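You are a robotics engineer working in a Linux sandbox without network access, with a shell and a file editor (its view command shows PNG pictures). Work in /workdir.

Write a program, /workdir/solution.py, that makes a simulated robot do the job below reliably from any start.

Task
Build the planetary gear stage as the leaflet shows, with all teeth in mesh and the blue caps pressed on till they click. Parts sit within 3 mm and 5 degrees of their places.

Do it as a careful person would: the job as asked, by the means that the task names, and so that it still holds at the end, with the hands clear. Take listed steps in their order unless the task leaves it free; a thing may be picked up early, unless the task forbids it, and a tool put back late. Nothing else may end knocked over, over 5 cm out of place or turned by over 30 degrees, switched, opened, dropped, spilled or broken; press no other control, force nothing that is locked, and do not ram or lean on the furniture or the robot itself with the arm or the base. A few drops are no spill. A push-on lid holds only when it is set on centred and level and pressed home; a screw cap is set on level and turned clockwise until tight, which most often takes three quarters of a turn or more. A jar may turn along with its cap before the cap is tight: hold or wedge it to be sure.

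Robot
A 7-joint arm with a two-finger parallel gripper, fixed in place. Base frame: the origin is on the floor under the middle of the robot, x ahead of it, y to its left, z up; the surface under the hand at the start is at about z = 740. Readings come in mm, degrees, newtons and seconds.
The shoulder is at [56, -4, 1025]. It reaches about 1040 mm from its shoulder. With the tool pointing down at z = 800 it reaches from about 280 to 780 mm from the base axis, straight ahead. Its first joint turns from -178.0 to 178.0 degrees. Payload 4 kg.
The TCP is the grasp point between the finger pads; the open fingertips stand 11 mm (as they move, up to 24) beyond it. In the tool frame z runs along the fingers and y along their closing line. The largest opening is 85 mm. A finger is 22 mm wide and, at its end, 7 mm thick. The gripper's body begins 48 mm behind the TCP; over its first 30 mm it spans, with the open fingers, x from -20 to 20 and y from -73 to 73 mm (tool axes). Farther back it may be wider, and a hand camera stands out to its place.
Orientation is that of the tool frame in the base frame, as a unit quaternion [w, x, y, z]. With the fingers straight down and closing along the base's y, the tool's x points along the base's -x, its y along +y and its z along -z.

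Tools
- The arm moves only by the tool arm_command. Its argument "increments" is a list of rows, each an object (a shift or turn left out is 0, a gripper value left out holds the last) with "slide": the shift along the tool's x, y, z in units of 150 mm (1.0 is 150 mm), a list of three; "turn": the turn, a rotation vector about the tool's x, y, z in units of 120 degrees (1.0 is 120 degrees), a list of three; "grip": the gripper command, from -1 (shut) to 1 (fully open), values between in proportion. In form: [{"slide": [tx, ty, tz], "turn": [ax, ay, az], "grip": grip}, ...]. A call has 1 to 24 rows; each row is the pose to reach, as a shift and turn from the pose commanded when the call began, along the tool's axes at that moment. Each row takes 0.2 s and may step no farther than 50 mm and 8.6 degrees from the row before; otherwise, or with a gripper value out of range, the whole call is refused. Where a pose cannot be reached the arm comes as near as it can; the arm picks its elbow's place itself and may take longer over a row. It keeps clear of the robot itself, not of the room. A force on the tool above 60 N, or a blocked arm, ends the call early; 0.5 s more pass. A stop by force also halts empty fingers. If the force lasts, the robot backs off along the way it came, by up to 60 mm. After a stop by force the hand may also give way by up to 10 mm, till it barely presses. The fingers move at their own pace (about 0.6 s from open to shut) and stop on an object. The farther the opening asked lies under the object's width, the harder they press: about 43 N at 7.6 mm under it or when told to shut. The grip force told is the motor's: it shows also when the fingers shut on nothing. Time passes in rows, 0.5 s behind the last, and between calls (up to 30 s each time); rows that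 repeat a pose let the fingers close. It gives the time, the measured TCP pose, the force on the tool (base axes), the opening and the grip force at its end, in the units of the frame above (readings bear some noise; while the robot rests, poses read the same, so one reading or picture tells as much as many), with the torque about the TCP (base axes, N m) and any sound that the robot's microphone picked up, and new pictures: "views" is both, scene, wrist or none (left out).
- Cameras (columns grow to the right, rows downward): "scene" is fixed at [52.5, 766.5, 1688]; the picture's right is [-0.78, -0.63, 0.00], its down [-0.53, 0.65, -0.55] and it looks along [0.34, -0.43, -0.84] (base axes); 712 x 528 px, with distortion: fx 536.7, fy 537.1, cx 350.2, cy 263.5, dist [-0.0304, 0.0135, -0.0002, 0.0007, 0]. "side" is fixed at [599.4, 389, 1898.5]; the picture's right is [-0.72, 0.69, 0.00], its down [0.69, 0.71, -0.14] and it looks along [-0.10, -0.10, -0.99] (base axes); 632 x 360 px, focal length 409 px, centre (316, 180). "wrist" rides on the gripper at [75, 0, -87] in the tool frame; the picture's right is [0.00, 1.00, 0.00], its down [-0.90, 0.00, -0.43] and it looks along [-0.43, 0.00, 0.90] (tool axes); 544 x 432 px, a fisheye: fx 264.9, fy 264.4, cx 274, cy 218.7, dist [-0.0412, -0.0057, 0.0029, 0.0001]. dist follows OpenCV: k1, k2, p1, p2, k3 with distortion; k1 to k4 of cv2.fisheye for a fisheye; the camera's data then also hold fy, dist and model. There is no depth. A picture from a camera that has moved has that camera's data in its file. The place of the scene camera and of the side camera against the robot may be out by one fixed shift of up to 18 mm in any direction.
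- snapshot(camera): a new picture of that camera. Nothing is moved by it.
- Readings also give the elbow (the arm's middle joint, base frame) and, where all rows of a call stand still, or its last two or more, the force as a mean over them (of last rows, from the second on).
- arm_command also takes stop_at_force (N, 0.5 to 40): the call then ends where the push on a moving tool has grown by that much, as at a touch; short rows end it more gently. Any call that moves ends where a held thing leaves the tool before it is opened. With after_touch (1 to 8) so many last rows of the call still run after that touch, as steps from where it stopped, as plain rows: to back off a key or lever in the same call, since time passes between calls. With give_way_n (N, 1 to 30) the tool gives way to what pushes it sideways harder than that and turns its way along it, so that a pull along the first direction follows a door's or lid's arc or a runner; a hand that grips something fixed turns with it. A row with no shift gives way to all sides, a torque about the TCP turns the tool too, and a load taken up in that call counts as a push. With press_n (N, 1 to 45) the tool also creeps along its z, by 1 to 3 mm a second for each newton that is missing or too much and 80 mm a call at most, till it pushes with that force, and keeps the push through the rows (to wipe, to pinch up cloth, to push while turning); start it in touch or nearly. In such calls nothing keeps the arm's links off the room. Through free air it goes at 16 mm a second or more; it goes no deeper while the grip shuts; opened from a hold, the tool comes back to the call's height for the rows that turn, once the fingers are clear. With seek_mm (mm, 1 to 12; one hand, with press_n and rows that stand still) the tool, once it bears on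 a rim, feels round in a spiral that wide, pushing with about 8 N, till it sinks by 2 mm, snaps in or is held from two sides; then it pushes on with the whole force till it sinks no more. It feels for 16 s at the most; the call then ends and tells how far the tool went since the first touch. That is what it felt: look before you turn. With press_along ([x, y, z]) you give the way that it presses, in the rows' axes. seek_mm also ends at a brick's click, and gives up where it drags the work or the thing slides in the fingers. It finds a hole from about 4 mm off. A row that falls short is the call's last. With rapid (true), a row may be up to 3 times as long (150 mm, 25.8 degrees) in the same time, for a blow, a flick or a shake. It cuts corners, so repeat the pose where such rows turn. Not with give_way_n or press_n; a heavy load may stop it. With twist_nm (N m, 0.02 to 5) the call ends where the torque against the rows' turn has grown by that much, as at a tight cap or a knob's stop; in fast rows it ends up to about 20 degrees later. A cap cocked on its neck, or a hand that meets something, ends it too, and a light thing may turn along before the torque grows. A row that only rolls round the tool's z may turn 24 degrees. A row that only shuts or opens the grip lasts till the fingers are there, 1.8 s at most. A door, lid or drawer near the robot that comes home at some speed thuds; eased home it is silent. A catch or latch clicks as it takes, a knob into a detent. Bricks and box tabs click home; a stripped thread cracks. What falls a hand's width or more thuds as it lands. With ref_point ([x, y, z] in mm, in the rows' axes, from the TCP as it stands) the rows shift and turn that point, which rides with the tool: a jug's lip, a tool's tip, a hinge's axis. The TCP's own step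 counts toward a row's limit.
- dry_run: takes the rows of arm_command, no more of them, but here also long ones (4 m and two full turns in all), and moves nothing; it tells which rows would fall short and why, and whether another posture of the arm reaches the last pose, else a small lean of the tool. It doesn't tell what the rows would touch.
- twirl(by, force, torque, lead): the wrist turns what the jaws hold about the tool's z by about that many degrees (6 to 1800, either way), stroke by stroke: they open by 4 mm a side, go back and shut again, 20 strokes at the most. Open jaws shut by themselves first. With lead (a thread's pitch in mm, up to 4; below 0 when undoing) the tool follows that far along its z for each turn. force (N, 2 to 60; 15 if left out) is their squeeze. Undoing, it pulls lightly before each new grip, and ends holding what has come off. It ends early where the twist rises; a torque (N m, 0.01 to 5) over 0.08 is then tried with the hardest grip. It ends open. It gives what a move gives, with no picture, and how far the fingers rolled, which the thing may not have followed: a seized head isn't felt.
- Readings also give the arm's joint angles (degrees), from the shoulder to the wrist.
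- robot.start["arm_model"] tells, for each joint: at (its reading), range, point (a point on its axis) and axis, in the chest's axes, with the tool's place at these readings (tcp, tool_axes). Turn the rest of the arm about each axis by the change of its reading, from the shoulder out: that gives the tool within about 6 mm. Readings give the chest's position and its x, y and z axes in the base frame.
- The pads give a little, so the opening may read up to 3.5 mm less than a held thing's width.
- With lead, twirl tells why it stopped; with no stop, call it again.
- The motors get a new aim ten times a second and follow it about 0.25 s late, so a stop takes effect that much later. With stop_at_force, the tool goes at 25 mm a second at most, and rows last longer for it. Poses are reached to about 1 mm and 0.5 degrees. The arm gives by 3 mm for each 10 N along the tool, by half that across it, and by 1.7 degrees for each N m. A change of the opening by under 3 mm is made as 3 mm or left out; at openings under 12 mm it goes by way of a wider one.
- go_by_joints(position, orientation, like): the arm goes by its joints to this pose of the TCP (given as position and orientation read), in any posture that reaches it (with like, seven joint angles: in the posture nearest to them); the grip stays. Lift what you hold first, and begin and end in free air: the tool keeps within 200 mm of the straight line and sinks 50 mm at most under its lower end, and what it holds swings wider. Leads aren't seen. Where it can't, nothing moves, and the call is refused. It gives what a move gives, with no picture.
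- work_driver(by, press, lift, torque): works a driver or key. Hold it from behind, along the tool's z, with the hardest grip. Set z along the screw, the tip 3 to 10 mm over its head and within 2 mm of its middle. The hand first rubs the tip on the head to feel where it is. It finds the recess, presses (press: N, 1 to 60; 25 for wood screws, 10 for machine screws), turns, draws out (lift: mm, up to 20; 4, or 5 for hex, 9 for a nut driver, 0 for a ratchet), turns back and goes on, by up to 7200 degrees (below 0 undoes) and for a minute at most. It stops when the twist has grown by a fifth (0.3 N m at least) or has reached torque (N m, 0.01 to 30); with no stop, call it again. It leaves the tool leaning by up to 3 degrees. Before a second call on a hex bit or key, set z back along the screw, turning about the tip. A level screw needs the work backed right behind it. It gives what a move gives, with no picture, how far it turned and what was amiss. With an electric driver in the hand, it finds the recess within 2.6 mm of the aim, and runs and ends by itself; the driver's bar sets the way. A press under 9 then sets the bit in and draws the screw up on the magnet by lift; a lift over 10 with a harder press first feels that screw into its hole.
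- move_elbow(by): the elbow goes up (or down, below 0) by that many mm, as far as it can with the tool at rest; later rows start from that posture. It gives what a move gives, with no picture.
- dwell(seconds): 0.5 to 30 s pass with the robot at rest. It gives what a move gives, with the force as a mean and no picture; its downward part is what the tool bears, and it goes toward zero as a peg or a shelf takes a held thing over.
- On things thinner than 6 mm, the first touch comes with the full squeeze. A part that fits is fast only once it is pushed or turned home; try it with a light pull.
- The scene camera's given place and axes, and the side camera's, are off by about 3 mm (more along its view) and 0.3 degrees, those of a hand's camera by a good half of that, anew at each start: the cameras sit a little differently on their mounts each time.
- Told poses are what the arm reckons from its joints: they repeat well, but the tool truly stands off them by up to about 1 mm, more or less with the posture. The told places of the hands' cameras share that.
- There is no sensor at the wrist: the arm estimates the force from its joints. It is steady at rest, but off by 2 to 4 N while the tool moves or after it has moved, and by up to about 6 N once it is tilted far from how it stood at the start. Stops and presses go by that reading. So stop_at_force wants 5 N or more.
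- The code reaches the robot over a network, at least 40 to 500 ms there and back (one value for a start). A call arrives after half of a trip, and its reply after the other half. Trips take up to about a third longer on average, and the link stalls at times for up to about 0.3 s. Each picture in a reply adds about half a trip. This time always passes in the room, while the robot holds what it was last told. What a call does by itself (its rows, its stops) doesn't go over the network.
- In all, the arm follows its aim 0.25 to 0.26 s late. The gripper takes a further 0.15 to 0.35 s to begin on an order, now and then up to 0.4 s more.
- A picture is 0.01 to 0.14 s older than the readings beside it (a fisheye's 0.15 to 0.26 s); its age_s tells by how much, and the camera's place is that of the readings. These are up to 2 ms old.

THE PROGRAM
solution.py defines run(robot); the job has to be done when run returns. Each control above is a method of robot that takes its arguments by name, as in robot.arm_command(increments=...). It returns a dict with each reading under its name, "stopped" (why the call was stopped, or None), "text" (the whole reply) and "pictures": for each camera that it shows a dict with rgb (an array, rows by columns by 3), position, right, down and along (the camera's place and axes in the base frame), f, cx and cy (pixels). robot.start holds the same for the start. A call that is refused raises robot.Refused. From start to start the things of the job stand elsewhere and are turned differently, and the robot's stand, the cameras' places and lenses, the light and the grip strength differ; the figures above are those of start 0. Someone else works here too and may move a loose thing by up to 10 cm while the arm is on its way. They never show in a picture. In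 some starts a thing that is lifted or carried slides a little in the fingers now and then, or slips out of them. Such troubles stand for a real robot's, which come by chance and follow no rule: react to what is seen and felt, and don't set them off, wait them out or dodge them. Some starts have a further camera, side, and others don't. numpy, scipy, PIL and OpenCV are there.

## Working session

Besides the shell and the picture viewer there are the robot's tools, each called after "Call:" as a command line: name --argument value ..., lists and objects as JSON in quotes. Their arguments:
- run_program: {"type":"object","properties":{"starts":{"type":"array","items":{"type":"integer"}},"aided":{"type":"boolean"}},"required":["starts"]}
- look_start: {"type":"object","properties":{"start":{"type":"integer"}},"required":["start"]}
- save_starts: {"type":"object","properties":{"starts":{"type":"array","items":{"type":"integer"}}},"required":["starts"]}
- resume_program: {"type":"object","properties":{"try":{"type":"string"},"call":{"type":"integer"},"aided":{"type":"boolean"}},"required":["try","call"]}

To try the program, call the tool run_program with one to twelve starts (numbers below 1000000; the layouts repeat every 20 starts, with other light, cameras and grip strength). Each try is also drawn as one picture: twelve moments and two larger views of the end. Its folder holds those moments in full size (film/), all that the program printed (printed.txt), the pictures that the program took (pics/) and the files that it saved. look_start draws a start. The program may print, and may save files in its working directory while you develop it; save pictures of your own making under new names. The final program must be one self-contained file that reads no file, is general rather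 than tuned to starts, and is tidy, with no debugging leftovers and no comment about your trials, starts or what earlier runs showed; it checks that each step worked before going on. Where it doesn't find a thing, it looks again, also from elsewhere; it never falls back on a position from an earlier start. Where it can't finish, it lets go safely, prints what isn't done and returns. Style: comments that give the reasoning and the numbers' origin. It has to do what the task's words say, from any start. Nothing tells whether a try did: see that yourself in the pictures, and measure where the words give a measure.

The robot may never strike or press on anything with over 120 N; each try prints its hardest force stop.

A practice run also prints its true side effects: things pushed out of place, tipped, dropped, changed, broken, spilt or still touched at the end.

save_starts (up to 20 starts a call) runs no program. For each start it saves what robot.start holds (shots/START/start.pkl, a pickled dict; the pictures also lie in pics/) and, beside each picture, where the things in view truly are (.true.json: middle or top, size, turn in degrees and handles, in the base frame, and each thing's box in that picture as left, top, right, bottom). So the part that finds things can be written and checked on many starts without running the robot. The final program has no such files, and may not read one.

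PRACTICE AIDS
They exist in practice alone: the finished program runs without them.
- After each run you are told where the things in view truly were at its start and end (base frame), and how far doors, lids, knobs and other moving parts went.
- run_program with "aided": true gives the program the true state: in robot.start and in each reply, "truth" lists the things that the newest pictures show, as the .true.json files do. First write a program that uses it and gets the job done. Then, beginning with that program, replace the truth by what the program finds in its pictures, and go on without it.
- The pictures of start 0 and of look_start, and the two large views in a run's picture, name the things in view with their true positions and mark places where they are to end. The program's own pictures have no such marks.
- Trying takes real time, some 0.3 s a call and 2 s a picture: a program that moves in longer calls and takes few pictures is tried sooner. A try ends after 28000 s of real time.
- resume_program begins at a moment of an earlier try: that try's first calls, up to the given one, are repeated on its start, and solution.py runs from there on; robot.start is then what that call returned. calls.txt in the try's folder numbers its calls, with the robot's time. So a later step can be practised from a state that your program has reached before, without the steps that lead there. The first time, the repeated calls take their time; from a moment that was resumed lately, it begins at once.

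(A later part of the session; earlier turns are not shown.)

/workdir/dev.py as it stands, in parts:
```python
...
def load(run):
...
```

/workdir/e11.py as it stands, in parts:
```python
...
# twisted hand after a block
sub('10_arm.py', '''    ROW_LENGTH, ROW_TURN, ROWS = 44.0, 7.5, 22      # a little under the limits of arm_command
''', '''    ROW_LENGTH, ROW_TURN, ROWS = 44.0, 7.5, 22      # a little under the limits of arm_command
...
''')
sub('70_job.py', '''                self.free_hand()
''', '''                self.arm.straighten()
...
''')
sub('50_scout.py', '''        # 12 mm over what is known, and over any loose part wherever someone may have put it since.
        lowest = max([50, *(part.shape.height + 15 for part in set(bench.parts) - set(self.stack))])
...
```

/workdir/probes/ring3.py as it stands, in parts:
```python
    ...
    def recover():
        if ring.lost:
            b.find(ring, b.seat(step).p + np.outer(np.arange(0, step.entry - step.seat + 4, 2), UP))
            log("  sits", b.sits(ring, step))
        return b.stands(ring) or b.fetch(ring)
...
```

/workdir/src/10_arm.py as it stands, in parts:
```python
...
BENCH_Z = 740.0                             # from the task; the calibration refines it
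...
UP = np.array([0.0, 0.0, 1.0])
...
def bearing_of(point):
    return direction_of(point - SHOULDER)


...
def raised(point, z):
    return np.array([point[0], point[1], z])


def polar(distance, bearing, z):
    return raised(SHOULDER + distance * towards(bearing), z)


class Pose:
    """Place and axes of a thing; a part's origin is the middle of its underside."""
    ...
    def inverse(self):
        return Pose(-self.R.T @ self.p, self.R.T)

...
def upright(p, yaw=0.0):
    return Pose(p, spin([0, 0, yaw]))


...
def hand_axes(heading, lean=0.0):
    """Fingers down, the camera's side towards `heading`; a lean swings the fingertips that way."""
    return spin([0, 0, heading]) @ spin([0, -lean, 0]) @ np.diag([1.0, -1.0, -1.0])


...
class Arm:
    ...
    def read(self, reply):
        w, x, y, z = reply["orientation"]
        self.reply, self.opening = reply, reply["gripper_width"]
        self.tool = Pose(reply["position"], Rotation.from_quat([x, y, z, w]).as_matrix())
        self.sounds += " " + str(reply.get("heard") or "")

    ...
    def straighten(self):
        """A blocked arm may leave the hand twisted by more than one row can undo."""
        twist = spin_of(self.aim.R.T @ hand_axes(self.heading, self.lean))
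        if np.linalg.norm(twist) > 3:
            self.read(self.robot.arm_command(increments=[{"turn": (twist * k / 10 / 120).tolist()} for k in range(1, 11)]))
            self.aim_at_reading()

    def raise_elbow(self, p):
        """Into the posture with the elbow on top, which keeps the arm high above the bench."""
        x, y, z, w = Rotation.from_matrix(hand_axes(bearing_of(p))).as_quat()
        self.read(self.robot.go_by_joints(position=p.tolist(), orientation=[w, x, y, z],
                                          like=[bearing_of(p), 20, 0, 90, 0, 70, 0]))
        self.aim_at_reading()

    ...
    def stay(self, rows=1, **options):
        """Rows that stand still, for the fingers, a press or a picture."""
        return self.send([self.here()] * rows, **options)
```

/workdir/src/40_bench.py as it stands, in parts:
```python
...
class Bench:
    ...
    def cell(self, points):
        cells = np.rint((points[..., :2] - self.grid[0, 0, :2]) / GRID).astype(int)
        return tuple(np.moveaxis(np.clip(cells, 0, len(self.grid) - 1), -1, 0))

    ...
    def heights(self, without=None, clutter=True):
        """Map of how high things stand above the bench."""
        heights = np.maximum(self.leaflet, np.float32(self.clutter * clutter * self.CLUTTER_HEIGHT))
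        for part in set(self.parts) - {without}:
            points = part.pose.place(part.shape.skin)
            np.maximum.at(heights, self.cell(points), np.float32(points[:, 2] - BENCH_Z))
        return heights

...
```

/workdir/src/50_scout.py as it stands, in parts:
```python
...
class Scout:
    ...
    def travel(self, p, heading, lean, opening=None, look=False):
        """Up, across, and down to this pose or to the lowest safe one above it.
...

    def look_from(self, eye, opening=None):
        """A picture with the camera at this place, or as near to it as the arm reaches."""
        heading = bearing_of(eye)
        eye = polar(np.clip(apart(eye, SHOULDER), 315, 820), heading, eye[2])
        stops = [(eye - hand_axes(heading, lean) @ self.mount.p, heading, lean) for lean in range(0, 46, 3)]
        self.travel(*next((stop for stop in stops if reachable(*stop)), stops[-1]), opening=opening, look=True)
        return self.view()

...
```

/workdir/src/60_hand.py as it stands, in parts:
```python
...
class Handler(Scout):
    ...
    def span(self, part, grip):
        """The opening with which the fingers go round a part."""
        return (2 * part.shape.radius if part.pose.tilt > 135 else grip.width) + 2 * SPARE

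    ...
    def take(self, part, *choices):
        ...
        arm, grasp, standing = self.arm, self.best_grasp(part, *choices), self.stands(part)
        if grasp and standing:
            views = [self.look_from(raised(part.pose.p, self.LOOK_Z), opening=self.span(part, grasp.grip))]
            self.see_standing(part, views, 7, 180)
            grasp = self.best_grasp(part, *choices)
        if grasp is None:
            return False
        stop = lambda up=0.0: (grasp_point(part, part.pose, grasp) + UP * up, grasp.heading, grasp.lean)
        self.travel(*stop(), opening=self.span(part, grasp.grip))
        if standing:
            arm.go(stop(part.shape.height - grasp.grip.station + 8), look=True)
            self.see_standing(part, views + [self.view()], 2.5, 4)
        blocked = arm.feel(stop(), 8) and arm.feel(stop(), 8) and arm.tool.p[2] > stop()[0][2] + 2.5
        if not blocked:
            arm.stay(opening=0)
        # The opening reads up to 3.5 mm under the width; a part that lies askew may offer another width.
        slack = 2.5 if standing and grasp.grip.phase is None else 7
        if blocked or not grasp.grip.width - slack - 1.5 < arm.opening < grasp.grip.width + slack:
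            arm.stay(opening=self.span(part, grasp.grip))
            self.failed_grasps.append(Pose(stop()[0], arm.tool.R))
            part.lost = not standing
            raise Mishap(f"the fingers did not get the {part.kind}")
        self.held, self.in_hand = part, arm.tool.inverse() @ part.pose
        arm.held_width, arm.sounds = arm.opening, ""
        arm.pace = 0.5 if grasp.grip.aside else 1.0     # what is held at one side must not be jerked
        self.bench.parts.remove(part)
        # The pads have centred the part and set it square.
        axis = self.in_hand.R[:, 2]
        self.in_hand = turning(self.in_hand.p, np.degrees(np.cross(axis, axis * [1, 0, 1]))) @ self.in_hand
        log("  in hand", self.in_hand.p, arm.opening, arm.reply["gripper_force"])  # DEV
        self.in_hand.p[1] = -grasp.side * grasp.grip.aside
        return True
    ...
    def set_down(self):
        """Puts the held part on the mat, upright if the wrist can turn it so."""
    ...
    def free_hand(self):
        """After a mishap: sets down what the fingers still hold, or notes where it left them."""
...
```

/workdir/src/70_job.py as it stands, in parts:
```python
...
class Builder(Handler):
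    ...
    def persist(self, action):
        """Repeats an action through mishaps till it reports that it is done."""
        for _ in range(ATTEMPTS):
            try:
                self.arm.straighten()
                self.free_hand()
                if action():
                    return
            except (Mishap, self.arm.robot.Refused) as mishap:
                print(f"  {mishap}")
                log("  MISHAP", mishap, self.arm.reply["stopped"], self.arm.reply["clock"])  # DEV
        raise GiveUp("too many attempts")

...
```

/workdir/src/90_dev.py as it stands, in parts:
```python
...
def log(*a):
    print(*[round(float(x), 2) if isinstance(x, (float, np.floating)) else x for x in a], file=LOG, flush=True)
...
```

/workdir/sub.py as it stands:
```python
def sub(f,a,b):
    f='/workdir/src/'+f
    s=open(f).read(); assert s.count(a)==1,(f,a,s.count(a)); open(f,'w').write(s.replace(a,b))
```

```bash
cd /workdir; d=$(ls -d runs/* | tail -1); echo $d; grep -vE "finalist|  see |stack" $d/log.txt | cut -c1-190
```

```text
runs/029_start6
detect 9 plate:0.99 star:0.98 bearing:0.97 hub:0.92 cap:0.84 cap:0.84 cap:0.83 cap:0.81 ring:0.78 carrier:0.68
== CASE 0 75 706.4
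  grasp ring range 731 tilt 0 room 61.2 turn 20 lean 0 shift 0 (14, 1)
  grasp ring range 730 tilt 0 room 60.2 turn 20 lean 0 shift 0 (14, 1)
  in hand [-0.03 59.36 24.63] 14.0 43.2
MISHAP forced
  FIND ring [350.11 503.82 785.02] 40 -> [350.59 503.95 774.  ] 0 0.62 TRUE off [ 0.59 -0.05  0.  ] tilt 0
  sits True
  grasp ring range 582 tilt 0 room 0.4 turn -60 lean 40 shift 6 (14, 1)
  in hand [-15.02 -58.92  27.42] 13.7 43.2
    call stop15 [ -2.43   6.19 -35.83] [-1.2  2.3 -5.1] row 15: the force on the tool changed 
  SET DOWN ring [675.8  161.35 770.68] turn 5 lean 40 True
    call stop6 [-0.6   0.45 10.32] [ 0.2  2.9 -2.6] row 17: the force on the tool changed 
    call stop6 [-0.2  -0.45  9.02] [-0.2  1.8 -2.2] row 4: the force on the tool changed  
== CASE 25 120 823.6
  grasp ring range 640 tilt 0 room 115.2 turn -10 lean 0 shift 0 (14, 1)
  grasp ring range 638 tilt 0 room 116.9 turn -10 lean 0 shift 0 (14, 1)
  in hand [ -0.15 -59.29  25.06] 14.0 43.0
MISHAP forced
  FIND ring [348.39 590.9  748.  ] 27.54 -> [348.03 560.65 778.71] 39 0.23 TRUE off [-0.97 11.65  1.71] tilt 21
  FIND ring [349.54 533.27 785.02] 40 -> [348.94 548.07 777.  ] 22 0.65 TRUE off [-0.06 -0.93  0.  ] tilt 21
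  sits False
  grasp ring range 617 tilt 22 room 3.5 turn 20 lean 0 shift 6 (14, 1)
  in hand [-6.63 59.95 24.67] 14.3 43.1
  SET DOWN ring [606.88 196.2  765.44] turn 90 lean 21 True
    call stop6 [0.82 1.4  8.36] [-0.6 -0.4 -0.9] row 19: the force on the tool changed 
    call stop6 [0.92 0.2  8.66] [-1.6 -1.2 -2.2] row 3: the force on the tool changed  
== CASE 55 120 977.1
  grasp ring range 641 tilt 0 room 113.6 turn -10 lean 0 shift 0 (14, 1)
  grasp ring range 641 tilt 0 room 117.2 turn -10 lean 0 shift 0 (14, 1)
MISHAP the ring is not where it was
  FIND ring [707.02 268.28 748.  ] 32.16 -> [707.21 267.03 747.97] 0 0.91 TRUE off [ 0.21 -0.97 -0.03] tilt 0
  sits False
== CASE 85 120 1004.6
  grasp ring range 700 tilt 0 room 99.1 turn 0 lean 0 shift 0 (14, 1)
  grasp ring range 700 tilt 0 room 99.1 turn 0 lean 0 shift 0 (14, 1)
  in hand [-0.25 59.18 25.45] 14.0 42.9
MISHAP forced
  FIND ring [458.44 505.84 748.  ] 29.63 -> [435.47 505.34 780.61] 31 0.59 TRUE off [ 0.47 -0.66  0.61] tilt 31
  sits False
  grasp ring range 627 tilt 31 room 19.0 turn -44 lean -25 shift 0 (14, 1)
    call  [  4.16 -20.02   0.36] [ 0.3 -0.3 -1.4]  
  MISHAP the arm did not get there None 1114.9
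  grasp ring range 627 tilt 31 room 19.0 turn -44 lean -25 shift 0 (14, 1)
    call  [  4.26 -19.92   1.96] [-0.1  0.5 -1.4]  
  MISHAP the arm did not get there None 1117.6
  grasp ring range 627 tilt 31 room 19.0 turn -44 lean -25 shift 0 (14, 1)
    call  [  3.46 -21.22   1.96] [-1.1  0.1 -0.9]  
  MISHAP the arm did not get there None 1119.4
  grasp ring range 627 tilt 31 room 19.0 turn -44 lean -25 shift 0 (14, 1)
    call  [  3.16 -21.32   1.26] [-0.7 -0.7 -1.6]  
  MISHAP the arm did not get there None 1121.2
  grasp ring range 627 tilt 31 room 19.0 turn -44 lean -25 shift 0 (14, 1)
    call  [  2.16 -21.52   2.46] [-0.5  0.8 -1.9]  
  MISHAP the arm did not get there None 1122.8
  grasp ring range 627 tilt 31 room 19.0 turn -44 lean -25 shift 0 (14, 1)
    call  [  1.66 -22.42   2.06] [ 0.4 -0.6 -1. ]  
  MISHAP the arm did not get there None 1124.6
  grasp ring range 627 tilt 31 room 19.0 turn -44 lean -25 shift 0 (14, 1)
    call  [  0.96 -22.82   2.36] [ 0.4  0.6 -1. ]  
  MISHAP the arm did not get there None 1126.3
  grasp ring range 627 tilt 31 room 19.0 turn -44 lean -25 shift 0 (14, 1)
    call  [  0.16 -23.62   1.76] [ 0.  -0.1 -1.3]  
  MISHAP the arm did not get there None 1128.2
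  grasp ring range 627 tilt 31 room 19.0 turn -44 lean -25 shift 0 (14, 1)
    call  [  0.26 -23.62   3.26] [ 0.8  0.3 -1. ]  
  MISHAP the arm did not get there None 1130.8
  grasp ring range 627 tilt 31 room 19.0 turn -44 lean -25 shift 0 (14, 1)
    call  [ -0.54 -24.52   3.16] [-0.5 -0.3 -0.9]  
  MISHAP the arm did not get there None 1132.6
  grasp ring range 627 tilt 31 room 19.0 turn -44 lean -25 shift 0 (14, 1)
    call  [ -0.74 -23.72   3.06] [-0.6 -0.7 -0.7]  
  MISHAP the arm did not get there None 1134.4
  grasp ring range 627 tilt 31 room 19.0 turn -44 lean -25 shift 0 (14, 1)
    call  [ -0.54 -24.82   3.16] [-0.4 -0.9 -0.4]  
  MISHAP the arm did not get there None 1136.1
  grasp ring range 627 tilt 31 room 19.0 turn -44 lean -25 shift 0 (14, 1)
    call  [ -0.54 -24.72   3.06] [-0.8 -1.2 -0.3]  
  MISHAP the arm did not get there None 1137.9
  grasp ring range 627 tilt 31 room 19.0 turn -44 lean -25 shift 0 (14, 1)
    call  [ -1.74 -25.22   3.36] [ 0.1  0.1 -0.3]  
  MISHAP the arm did not get there None 1139.6
cpu 380.7
```

```bash
cd /workdir; awk '$2>1100 && $2<1120' runs/029_start6/calls.txt; cat > solution.py <<'EOF'
def run(robot):
    print(robot.start["text"][:1500])
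    print({k: v for k, v in robot.start.items() if k not in ("text", "pictures", "truth")})
EOF
```

```text
317 1114.9 s arm_command
318 1116.4 s arm_command
319 1117.6 s arm_command
320 1119.4 s arm_command
```

Call:
resume_program --try "029_start6" --call 317 --aided true

```text
start 6: the program ran to its end; ended at 1118 s after 0 calls; force stops 0; side effects: none; picture: runs/030_start6/film.png
truly, at the start (base frame, mm): planet carrier middle [350.0, 504.0, 773.0], turned 49.0 degrees; sealed bearing middle [544.0, 186.0, 745.0], turned -90.0 degrees; sealed bearing middle [441.0, 597.0, 745.0], turned 8.0 degrees; sun gear middle [614.0, 436.0, 778.0], turned 136.0 degrees; bronze planet bush middle [409.0, 204.0, 755.0], turned 105.0 degrees; planet gear middle [197.0, 418.0, 752.0], turned 82.0 degrees; bronze planet bush middle [327.0, 372.0, 755.0], turned 132.0 degrees; planet gear middle [69.0, 778.0, 752.0], turned -51.0 degrees; bronze planet bush middle [714.0, 427.0, 755.0], turned 108.0 degrees; planet gear middle [-102.0, 757.0, 752.0], turned 25.0 degrees; bronze planet bush middle [251.0, 353.0, 755.0], turned -111.0 degrees; planet gear middle [35.0, 697.0, 752.0], turned -107.0 degrees; ring gear middle [227.0, 711.0, 748.0], turned -22.0 degrees; carrier plate middle [114.0, 591.0, 749.0], turned 61.0 degrees; coupling hub middle [317.0, 294.0, 754.0], turned -42.0 degrees; red coupling star middle [452.0, 314.0, 746.0], turned -53.0 degrees
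truly, at the end (base frame, mm): planet carrier middle [350.0, 504.0, 773.0], turned 49.0 degrees; sealed bearing middle [545.0, 251.0, 745.0], turned -91.0 degrees; sun gear middle [350.0, 505.0, 792.0], turned -171.0 degrees; bronze planet bush middle [324.0, 528.0, 775.0], turned -147.0 degrees; planet gear middle [376.0, 482.0, 778.0], turned -35.0 degrees; bronze planet bush middle [376.0, 481.0, 775.0], turned 36.0 degrees; planet gear middle [325.0, 528.0, 778.0], turned -12.0 degrees; bronze planet bush middle [328.0, 478.0, 775.0], turned -66.0 degrees; planet gear middle [328.0, 479.0, 778.0], turned 125.0 degrees; bronze planet bush middle [373.0, 531.0, 775.0], turned -120.0 degrees; planet gear middle [373.0, 531.0, 778.0], turned -145.0 degrees; ring gear middle [664.0, 208.0, 748.0], turned -6.0 degrees; carrier plate middle [114.0, 591.0, 749.0], turned 61.0 degrees; coupling hub middle [317.0, 294.0, 754.0], turned -42.0 degrees; red coupling star middle [452.0, 314.0, 746.0], turned -53.0 degrees; blue pin cap middle [446.0, 148.0, 747.0], turned -40.0 degrees
clock: 1117.5
position: [461.9, 421.5, 844.6]
orientation: [0.025, 0.975, 0.167, -0.145]
force: [0.1, -0.7, 0.2]
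wrist_torque: [0.08, -0.03, 0.22]
gripper_width: 24.1
gripper_force: 0.0
joint angles: [65.0, 80.3, 95.6, 49.2, 95.4, -117.3, -175.1]
elbow: [247.0, 372.1, 1090.0]
out of reach, approached as far as the arm can: row 6 (row 6: joint 6, 7 at its end (1 is at the shoulder); short by 9.0 mm and 6.0 degrees)
joints allow a turn about the tool's z of: [0.0, -350.0]
chest position: [0.1, -0.1, 1024.8]
chest axes: [[1.0, 0.0, 0.0], [0.0, 1.0, 0.0], [0.0, 0.0, 1.0]]
{'stopped': None, 'clock': 1117.5, 'position': [461.9, 421.5, 844.6], 'orientation': [0.025, 0.975, 0.167, -0.145], 'force': [0.1, -0.7, 0.2], 'wrist_torque': [0.08, -0.03, 0.22], 'gripper_width': 24.1, 'gripper_force': 0.0, 'joint angles': [65.0, 80.3, 95.6, 49.2, 95.4, -117.3, -175.1], 'elbow': [247.0, 372.1, 1090.0], 'out of reach, approached as far as the arm can': 'row 6 (row 6: joint 6, 7 at its end (1 is at the shoulder); short by 9.0 mm and 6.0 degrees)', "joints allow a turn about the tool's z of": [0.0, -350.0], 'chest position': [0.1, -0.1, 1024.8], 'chest axes': [[1.0, 0.0, 0.0], [0.0, 1.0, 0.0], [0.0, 0.0, 1.0]], 'arm_model': {'at': [-45.99, 44.11, -95.97, 88.67, 44.02, 95.03, 132.49], 'range': [[-175.0, 175.0], [-126.0, 126.0], [-175.0, 175.0], [2.0, 145.0], [-175.0, 175.0], [-117.0, 117.0], [-175.0, 175.0]], 'point': [[60.0, 0.0, -128.4], [56.1, -3.7, 0.0], [153.3, -113.5, 151.0], [251.4, -216.0, 306.5], [388.3, -60.4, 329.5], [459.6, 17.3, 338.9], [459.6, 17.7, 171.5]], 'axis': [[0.0, 0.0, 1.0], [0.7192, 0.6948, 0.0], [-0.4836, 0.5006, -0.718], [-0.571, 0.4413, 0.6923], [-0.6744, -0.7329, -0.0891], [-0.7359, 0.6771, 0.0003], [-0.0007, -0.0012, 1.0]], 'slides': [False, False, False, False, False, False, False], 'tcp': [459.7, 17.8, 29.4], 'tool_axes': [[-1.0, 0.0023, -0.0007], [0.0023, 1.0, 0.0012], [0.0007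, 0.0012, -1.0]]}}
```

```bash
cd /workdir; cat > e12.py <<'EOF'
from sub import sub
sub('10_arm.py', '''    def raise_elbow(self, p):''', '''    def contorted(self):
        """Whether the elbow has swung aside or the wrist has flipped, as happens at large leans."""
        joints = self.reply["joint angles"]
        return abs(joints[2]) > 50 or abs(joints[4]) > 90

    def raise_elbow(self, p):''')
sub('50_scout.py', '''    def look_from(self, eye, opening=None):''', '''    def regain_posture(self):
        """Back to the posture for which `reachable` holds; the joints swing well before the leaflet and above the parts."""
        arm = self.arm
        arm.straighten()
        if arm.contorted():
            log("  POSTURE", arm.reply["joint angles"])  # DEV
            station = polar(420, bearing_of(arm.tool.p), 1000)
            try:
                self.travel(station, arm.heading, 0)
            except Mishap:
                if arm.tool.p[2] < BENCH_Z + 190:       # the swing may sink by 50 mm
                    raise
            arm.raise_elbow(station)

    def look_from(self, eye, opening=None):''')
sub('70_job.py', '''                self.arm.straighten()
                self.free_hand()
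''', '''                self.free_hand()
                self.regain_posture()
                log("  joints", self.arm.reply["joint angles"])  # DEV
''')
EOF
python e12.py; grep -n "def free_hand" -A18 src/60_hand.py | head -5
```

```text
224:    def free_hand(self):
225-        """After a mishap: sets down what the fingers still hold, or notes where it left them."""
226-        arm, part = self.arm, self.held
227-        if part is None:
228-            return
```

```bash
cd /workdir; python - <<'EOF'
import pickle,glob
for f in sorted(glob.glob('shots/*/start.pkl'))[:24]:
    s=pickle.load(open(f,'rb')); print(f.split('/')[1], s['joint angles'], s['position'], s['orientation'])
EOF
```

```text
0 [-46.3, 47.2, -97.7, 91.1, 46.9, 94.9, 130.1] [460.0, 13.3, 1037.1] [0.001, 0.0, 1.0, 0.0]
1 [37.9, 12.5, -7.2, 84.8, 1.6, 82.8, 134.8] [350.2, 277.2, 1087.4] [0.001, 0.001, 1.0, 0.001]
10 [31.2, 11.3, -11.9, 91.1, 2.4, 77.9, 136.7] [351.1, 253.0, 1062.7] [0.0, 0.0, 1.0, 0.0]
11 [-4.8, 31.7, -39.5, 80.2, 20.2, 75.3, 144.4] [520.4, 157.1, 997.9] [0.0, 0.0, 1.0, 0.0]
12 [-2.3, 13.0, 25.1, 87.2, -5.5, 81.0, -152.3] [435.1, -148.4, 1075.0] [0.0, 0.0, 1.0, 0.0]
13 [71.6, 17.8, 0.9, 83.6, -0.3, 78.6, 109.3] [201.2, 413.5, 1053.7] [0.0, 0.0, 1.0, 0.0]
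14 [71.0, 21.1, -3.7, 92.2, 1.5, 66.7, 105.0] [182.6, 422.1, 984.0] [0.0, 0.0, 1.0, 0.0]
15 [50.3, 17.2, -0.8, 93.0, 0.2, 69.7, 128.9] [324.1, 326.6, 1008.8] [0.0, 0.0, 1.0, 0.001]
16 [2.9, 24.6, -34.1, 89.0, 14.4, 70.6, 140.7] [459.2, 195.2, 997.0] [0.001, 0.0, 1.0, 0.0]
17 [127.0, -42.4, 78.9, 86.2, 42.2, 100.3, 137.4] [459.7, -4.1, 1090.9] [0.0, 0.0, 1.0, 0.0]
18 [49.7, 15.8, -2.2, 87.3, 0.7, 77.0, 128.1] [321.2, 328.4, 1049.3] [0.0, -0.001, 1.0, -0.001]
19 [-32.5, 27.4, -61.4, 82.8, 23.9, 83.9, 151.3] [485.0, 47.0, 1060.3] [-0.002, 0.0, 1.0, 0.0]
2 [-32.2, 27.9, -56.1, 91.7, 23.9, 73.2, 152.2] [482.7, 36.9, 1001.9] [0.001, 0.001, 1.0, 0.0]
3 [-38.6, 30.0, -65.7, 88.5, 27.6, 79.5, 150.8] [481.6, 21.6, 1028.1] [0.0, -0.001, 1.0, 0.0]
4 [-33.3, 23.0, -65.1, 82.9, 20.8, 87.2, 149.0] [454.2, 72.2, 1091.5] [0.0, 0.0, 1.0, 0.0]
5 [-10.8, 13.7, 30.6, 83.4, -7.0, 84.7, -138.8] [400.0, -227.0, 1093.6] [0.0, 0.001, 1.0, 0.0]
6 [-46.0, 44.1, -96.0, 88.7, 44.0, 95.0, 132.5] [459.7, 17.8, 1054.4] [0.0, 0.001, 1.0, 0.001]
7 [6.5, 12.8, 22.9, 88.8, -5.1, 79.4, -163.2] [453.2, -77.8, 1067.0] [0.0, 0.0, 1.0, 0.0]
8 [9.9, 14.6, 29.3, 84.3, -7.2, 82.9, -160.5] [465.2, -85.6, 1082.1] [0.0, 0.0, 1.0, 0.0]
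9 [74.6, 16.9, -3.2, 88.2, 1.0, 74.9, 102.1] [154.9, 414.7, 1036.2] [0.0, 0.0, 1.0, 0.0]
```

```bash
cd /workdir; cat > e13.py <<'EOF'
from sub import sub
sub('50_scout.py', '''        arm = self.arm
        arm.straighten()
        if arm.contorted():
''', '''        arm = self.arm
        if self.stack and arm.contorted():
''')
sub('70_job.py', '''                self.free_hand()
                self.regain_posture()
''', '''                self.recover()
''')
s=open('src/60_hand.py').read()
i=s.index('    def free_hand(self):')
s=s[:i]+'''    def recover(self):
        """Brings arm and hand into order: notes where a part left the fingers, or sets down what they still hold."""
        arm, part = self.arm, self.held
        arm.straighten()
        if part:
            arm.held_width = None
            arm.stay(4, opening=0)
            if arm.opening > 5:
                arm.held_width = arm.opening
            else:
                place = raised((arm.tool @ self.in_hand).p, BENCH_Z)
                part.pose, part.lost = upright(place + UP * self.bench.heights()[self.bench.cell(place)]), True
                self.bench.parts.append(part)
                self.held = None
        self.regain_posture()
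        if self.held:
            self.set_down()
'''
open('src/60_hand.py','w').write(s)
sub('60_hand.py', '''        self.travel(*stop(), opening=self.span(part, grasp.grip))
        if standing:''', '''        self.failed_grasps.append(Pose(stop()[0], hand_axes(grasp.heading, grasp.lean)))      # until it holds
        self.travel(*stop(), opening=self.span(part, grasp.grip))
        if standing:''')
sub('60_hand.py', '''            self.failed_grasps.append(Pose(stop()[0], arm.tool.R))
''', '')
sub('60_hand.py', '''        self.held, self.in_hand = part, arm.tool.inverse() @ part.pose
''', '''        self.failed_grasps.pop()
        self.held, self.in_hand = part, arm.tool.inverse() @ part.pose
''')
EOF
python e13.py; cat src/*.py > solution.py; python -c "import ast;ast.parse(open('solution.py').read())"; grep -n free_hand solution.py
```

```text
(no output)
```

Call:
run_program --starts '[18,9,12,19]'

```text
start 18: the program ran to its end; ended at 1137 s after 379 calls; force stops 0; side effects: none; picture: runs/031_start18/film.png
truly, at the start (base frame, mm): planet carrier middle [610.0, 115.0, 773.0], turned -92.0 degrees; sealed bearing middle [531.0, -11.0, 745.0], turned -85.0 degrees; sealed bearing middle [452.0, 39.0, 745.0], turned 120.0 degrees; sun gear middle [750.0, -146.0, 778.0], turned -96.0 degrees; bronze planet bush middle [505.0, -63.0, 755.0], turned -71.0 degrees; planet gear middle [495.0, 579.0, 752.0], turned -72.0 degrees; bronze planet bush middle [605.0, -236.0, 755.0], turned -133.0 degrees; planet gear middle [456.0, 275.0, 752.0], turned 29.0 degrees; bronze planet bush middle [432.0, 139.0, 755.0], turned -59.0 degrees; planet gear middle [492.0, 147.0, 752.0], turned 94.0 degrees; bronze planet bush middle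 [752.0, -87.0, 755.0], turned -15.0 degrees; planet gear middle [688.0, 480.0, 752.0], turned -109.0 degrees; ring gear middle [640.0, 303.0, 748.0], turned 128.0 degrees; carrier plate middle [453.0, 390.0, 749.0], turned 9.0 degrees; coupling hub middle [739.0, 31.0, 754.0], turned 106.0 degrees; red coupling star middle [656.0, -176.0, 746.0], turned 36.0 degrees
truly, at the end (base frame, mm): planet carrier middle [610.0, 115.0, 773.0], turned -92.0 degrees; sealed bearing middle [611.0, 115.0, 759.0], turned -41.0 degrees; sealed bearing middle [611.0, 115.0, 807.0], turned 157.0 degrees; sun gear middle [611.0, 115.0, 792.0], turned -42.0 degrees; bronze planet bush middle [612.0, 150.0, 775.0], turned 25.0 degrees; planet gear middle [610.0, 80.0, 778.0], turned 141.0 degrees; bronze planet bush middle [610.0, 80.0, 775.0], turned 160.0 degrees; planet gear middle [612.0, 150.0, 778.0], turned 74.0 degrees; bronze planet bush middle [645.0, 114.0, 775.0], turned -77.0 degrees; planet gear middle [645.0, 114.0, 778.0], turned 73.0 degrees; bronze planet bush middle [575.0, 116.0, 775.0], turned -84.0 degrees; planet gear middle [576.0, 116.0, 778.0], turned 6.0 degrees; ring gear middle [610.0, 115.0, 774.0], turned 132.0 degrees; carrier plate middle [610.0, 115.0, 800.0], turned -2.0 degrees; coupling hub middle [611.0, 115.0, 827.0], turned 147.0 degrees; red coupling star middle [611.0, 115.0, 837.0], turned 87.0 degrees
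  the part slipped
The gear stage is built.

start 9: the program ran to its end; ended at 1135 s after 383 calls; force stops 0; side effects: none; picture: runs/031_start9/film.png
truly, at the start (base frame, mm): planet carrier middle [438.0, 269.0, 773.0], turned 86.0 degrees; sealed bearing middle [519.0, 405.0, 745.0], turned 88.0 degrees; sealed bearing middle [886.0, 104.0, 745.0], turned -152.0 degrees; sun gear middle [711.0, 320.0, 778.0], turned -28.0 degrees; bronze planet bush middle [615.0, 286.0, 755.0], turned -158.0 degrees; planet gear middle [235.0, 393.0, 752.0], turned 164.0 degrees; bronze planet bush middle [629.0, 170.0, 755.0], turned 1.0 degrees; planet gear middle [555.0, 490.0, 752.0], turned 1.0 degrees; bronze planet bush middle [542.0, 169.0, 755.0], turned 43.0 degrees; planet gear middle [286.0, 478.0, 752.0], turned -38.0 degrees; bronze planet bush middle [579.0, 428.0, 755.0], turned 40.0 degrees; planet gear middle [314.0, 586.0, 752.0], turned 37.0 degrees; ring gear middle [427.0, 536.0, 748.0], turned -48.0 degrees; carrier plate middle [137.0, 539.0, 749.0], turned -85.0 degrees; coupling hub middle [696.0, 137.0, 754.0], turned 67.0 degrees; red coupling star middle [777.0, -14.0, 746.0], turned 146.0 degrees
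truly, at the end (base frame, mm): planet carrier middle [438.0, 270.0, 773.0], turned 86.0 degrees; sealed bearing middle [438.0, 270.0, 759.0], turned 86.0 degrees; sealed bearing middle [438.0, 270.0, 807.0], turned -121.0 degrees; sun gear middle [438.0, 270.0, 792.0], turned -10.0 degrees; bronze planet bush middle [441.0, 305.0, 775.0], turned -100.0 degrees; planet gear middle [473.0, 268.0, 778.0], turned 90.0 degrees; bronze planet bush middle [436.0, 235.0, 775.0], turned -108.0 degrees; planet gear middle [441.0, 305.0, 778.0], turned 46.0 degrees; bronze planet bush middle [473.0, 267.0, 775.0], turned 19.0 degrees; planet gear middle [404.0, 272.0, 778.0], turned 70.0 degrees; bronze planet bush middle [403.0, 272.0, 775.0], turned 176.0 degrees; planet gear middle [436.0, 235.0, 778.0], turned -132.0 degrees; ring gear middle [439.0, 270.0, 774.0], turned -51.0 degrees; carrier plate middle [438.0, 270.0, 800.0], turned -94.0 degrees; coupling hub middle [438.0, 270.0, 827.0], turned 95.0 degrees; red coupling star middle [439.0, 270.0, 837.0], turned 155.0 degrees
  the planet is not where it was
The gear stage is built.

start 12: the program ran to its end; ended at 992 s after 354 calls; force stops 0; side effects: none; picture: runs/031_start12/film.png
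truly, at the start (base frame, mm): planet carrier middle [503.0, 375.0, 773.0], turned -46.0 degrees; sealed bearing middle [878.0, 35.0, 745.0], turned -147.0 degrees; sealed bearing middle [575.0, 531.0, 745.0], turned 119.0 degrees; sun gear middle [636.0, 177.0, 778.0], turned -171.0 degrees; bronze planet bush middle [475.0, 161.0, 755.0], turned -95.0 degrees; planet gear middle [440.0, 731.0, 752.0], turned -73.0 degrees; bronze planet bush middle [701.0, 74.0, 755.0], turned -88.0 degrees; planet gear middle [122.0, 487.0, 752.0], turned -12.0 degrees; bronze planet bush middle [760.0, 83.0, 755.0], turned 27.0 degrees; planet gear middle [249.0, 563.0, 752.0], turned 46.0 degrees; bronze planet bush middle [410.0, 159.0, 755.0], turned -48.0 degrees; planet gear middle [214.0, 503.0, 752.0], turned -64.0 degrees; ring gear middle [400.0, 549.0, 748.0], turned -122.0 degrees; carrier plate middle [277.0, 372.0, 749.0], turned 21.0 degrees; coupling hub middle [361.0, 294.0, 754.0], turned 77.0 degrees; red coupling star middle [546.0, 170.0, 746.0], turned 42.0 degrees
truly, at the end (base frame, mm): planet carrier middle [503.0, 375.0, 773.0], turned -46.0 degrees; sealed bearing middle [504.0, 376.0, 807.0], turned -149.0 degrees; sealed bearing middle [504.0, 376.0, 759.0], turned 132.0 degrees; sun gear middle [504.0, 376.0, 792.0], turned 173.0 degrees; bronze planet bush middle [528.0, 400.0, 775.0], turned -70.0 degrees; planet gear middle [478.0, 351.0, 778.0], turned 127.0 degrees; bronze planet bush middle [478.0, 351.0, 775.0], turned 150.0 degrees; planet gear middle [528.0, 351.0, 778.0], turned -142.0 degrees; bronze planet bush middle [528.0, 350.0, 775.0], turned -26.0 degrees; planet gear middle [479.0, 400.0, 778.0], turned 106.0 degrees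; bronze planet bush middle [479.0, 400.0, 775.0], turned 52.0 degrees; planet gear middle [528.0, 400.0, 778.0], turned -96.0 degrees; ring gear middle [503.0, 376.0, 774.0], turned -171.0 degrees; carrier plate middle [504.0, 375.0, 800.0], turned -46.0 degrees; coupling hub middle [504.0, 376.0, 827.0], turned 32.0 degrees; red coupling star middle [505.0, 376.0, 837.0], turned 32.0 degrees
The gear stage is built.

start 19: the program ran to its end; ended at 1157 s after 395 calls; force stops 0; side effects: none; picture: runs/031_start19/film.png
truly, at the start (base frame, mm): planet carrier middle [506.0, 360.0, 773.0], turned 148.0 degrees; sealed bearing middle [607.0, 6.0, 745.0], turned -131.0 degrees; sealed bearing middle [436.0, 216.0, 745.0], turned -12.0 degrees; sun gear middle [550.0, 164.0, 778.0], turned 139.0 degrees; bronze planet bush middle [509.0, 124.0, 755.0], turned -105.0 degrees; planet gear middle [82.0, 606.0, 752.0], turned 72.0 degrees; bronze planet bush middle [825.0, 3.0, 755.0], turned -50.0 degrees; planet gear middle [197.0, 573.0, 752.0], turned 30.0 degrees; bronze planet bush middle [629.0, 170.0, 755.0], turned -141.0 degrees; planet gear middle [354.0, 400.0, 752.0], turned -60.0 degrees; bronze planet bush middle [766.0, 310.0, 755.0], turned 113.0 degrees; planet gear middle [399.0, 738.0, 752.0], turned 13.0 degrees; ring gear middle [420.0, 552.0, 748.0], turned -41.0 degrees; carrier plate middle [272.0, 343.0, 749.0], turned 149.0 degrees; coupling hub middle [726.0, 58.0, 754.0], turned 170.0 degrees; red coupling star middle [875.0, 47.0, 746.0], turned 102.0 degrees
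truly, at the end (base frame, mm): planet carrier middle [507.0, 361.0, 773.0], turned 148.0 degrees; sealed bearing middle [507.0, 361.0, 807.0], turned -120.0 degrees; sealed bearing middle [507.0, 361.0, 759.0], turned -30.0 degrees; sun gear middle [507.0, 361.0, 792.0], turned 133.0 degrees; bronze planet bush middle [525.0, 391.0, 775.0], turned -58.0 degrees; planet gear middle [488.0, 331.0, 778.0], turned -111.0 degrees; bronze planet bush middle [488.0, 331.0, 775.0], turned -170.0 degrees; planet gear middle [525.0, 390.0, 778.0], turned 2.0 degrees; bronze planet bush middle [536.0, 342.0, 775.0], turned 171.0 degrees; planet gear middle [536.0, 343.0, 778.0], turned -155.0 degrees; bronze planet bush middle [477.0, 379.0, 775.0], turned -120.0 degrees; planet gear middle [476.0, 379.0, 778.0], turned 115.0 degrees; ring gear middle [507.0, 361.0, 774.0], turned -93.0 degrees; carrier plate middle [507.0, 361.0, 800.0], turned 148.0 degrees; coupling hub middle [507.0, 361.0, 827.0], turned 179.0 degrees; red coupling star middle [508.0, 362.0, 837.0], turned 179.0 degrees
  the part slipped
  the bush is not where it was
The gear stage is built.
```

```bash
cd /workdir; for d in runs/031_*; do echo $d; grep -E "POSTURE|FIND|MISHAP|SET DOWN|PRESS CAP|sunk [^0]|cpu" $d/log.txt | cut -c1-170; grep joints $d/log.txt | tr -d '[],' | awk '{a=$4<0?-$4:$4; b=$6<0?-$6:$6; if(a>m)m=a; if(b>n)n=b} NR==1{m=0;n=0} END{print "max j3 j5",m,n}'; done
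```

```text
runs/031_start12
  SET DOWN bearing [476.4  238.78 765.51] turn 90 lean 6 True
  SET DOWN planet [251.09 606.08 766.33] turn 0 lean 21 True
  SET DOWN cap [659.93 218.36 766.89] turn 0 lean 9 True
  SET DOWN bearing [695.02  27.73 767.48] turn 0 lean 21 True
cpu 221.13
max j3 j5 36.2 28.5
runs/031_start18
  SET DOWN sun [ 545.02 -280.03  808.66] turn -0 lean 0 True
  MISHAP the part slipped stopped in row 8: the held thing left the tool; the commanded pose is now the measured one 302.1
  FIND bush [717.24 -44.32 755.25] 15.53 -> [710.83 -42.12 749.74] 97 0.81 
  SET DOWN bush [519.05 -31.7  774.07] turn 91 lean 38 False
  POSTURE [-62.7, 79.9, -81.0, 93.1, 44.7, 63.8, 69.9]
  FIND bush [519.05 -20.57 755.25] 16.92 -> [518.6  -21.35 749.6 ] 97 0.74 
  SET DOWN bush [498.37 -41.2  774.92] turn 88 lean -42 True
  POSTURE [-16.2, 55.6, -55.7, 85.6, 49.0, 65.1, 119.3]
  SET DOWN planet [496.45 278.05 766.37] turn -0 lean 15 True
  SET DOWN planet [449.62 507.76 764.87] turn 0 lean 3 True
cpu 240.93
max j3 j5 43.2 52.1
runs/031_start19
  MISHAP the part slipped stopped in row 4: the held thing left the tool; the commanded pose is now the measured one 225.1
  FIND bush [500.15 151.5  755.25] 17.02 -> [500.62 151.21 749.21] 97 0.67 
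  SET DOWN bush [492.73 157.33 769.16] turn 93 lean 57 True
  POSTURE [-36.2, 73.9, -53.6, 85.1, 0.5, 62.0, 112.4]
  MISHAP the bush is not where it was None 336.0
  FIND bush [829.17 254.6  755.25] 16.87 -> [830.99 253.33 754.1 ] 0 0.88 
  SET DOWN bush [673.99 164.52 773.43] turn 0 lean 18 True
  SET DOWN bush [697.14 -27.82 774.22] turn -0 lean 12 True
  SET DOWN planet [277.33 597.1  766.3 ] turn -0 lean 21 True
  SET DOWN cap [676.21 165.11 767.1 ] turn 0 lean 9 True
  SET DOWN star [695.4   27.74 766.89] turn -0 lean 21 True
cpu 256.86
max j3 j5 36.6 31.3
runs/031_start9
  SET DOWN sun [567.16 355.12 810.84] turn -0 lean 6 True
  POSTURE [66.5, 42.8, 54.9, 105.7, -43.0, 55.1, -86.2]
  MISHAP the planet is not where it was None 371.2
  FIND planet [188.04 440.83 752.  ] 22.83 -> [188.72 440.54 752.23] 0 0.94 
  SET DOWN cap [630.14 179.76 766.23] turn 0 lean 9 True
  SET DOWN cap [630.42 179.85 766.98] turn 0 lean 9 True
  SET DOWN cap [694.26 -83.5  765.38] turn 0 lean 3 True
  SET DOWN bearing [691.88  55.28 767.37] turn -0 lean 24 True
  SET DOWN star [699.62   0.   764.8 ] turn -0 lean 3 True
cpu 259.43
max j3 j5 46.1 37.0
```

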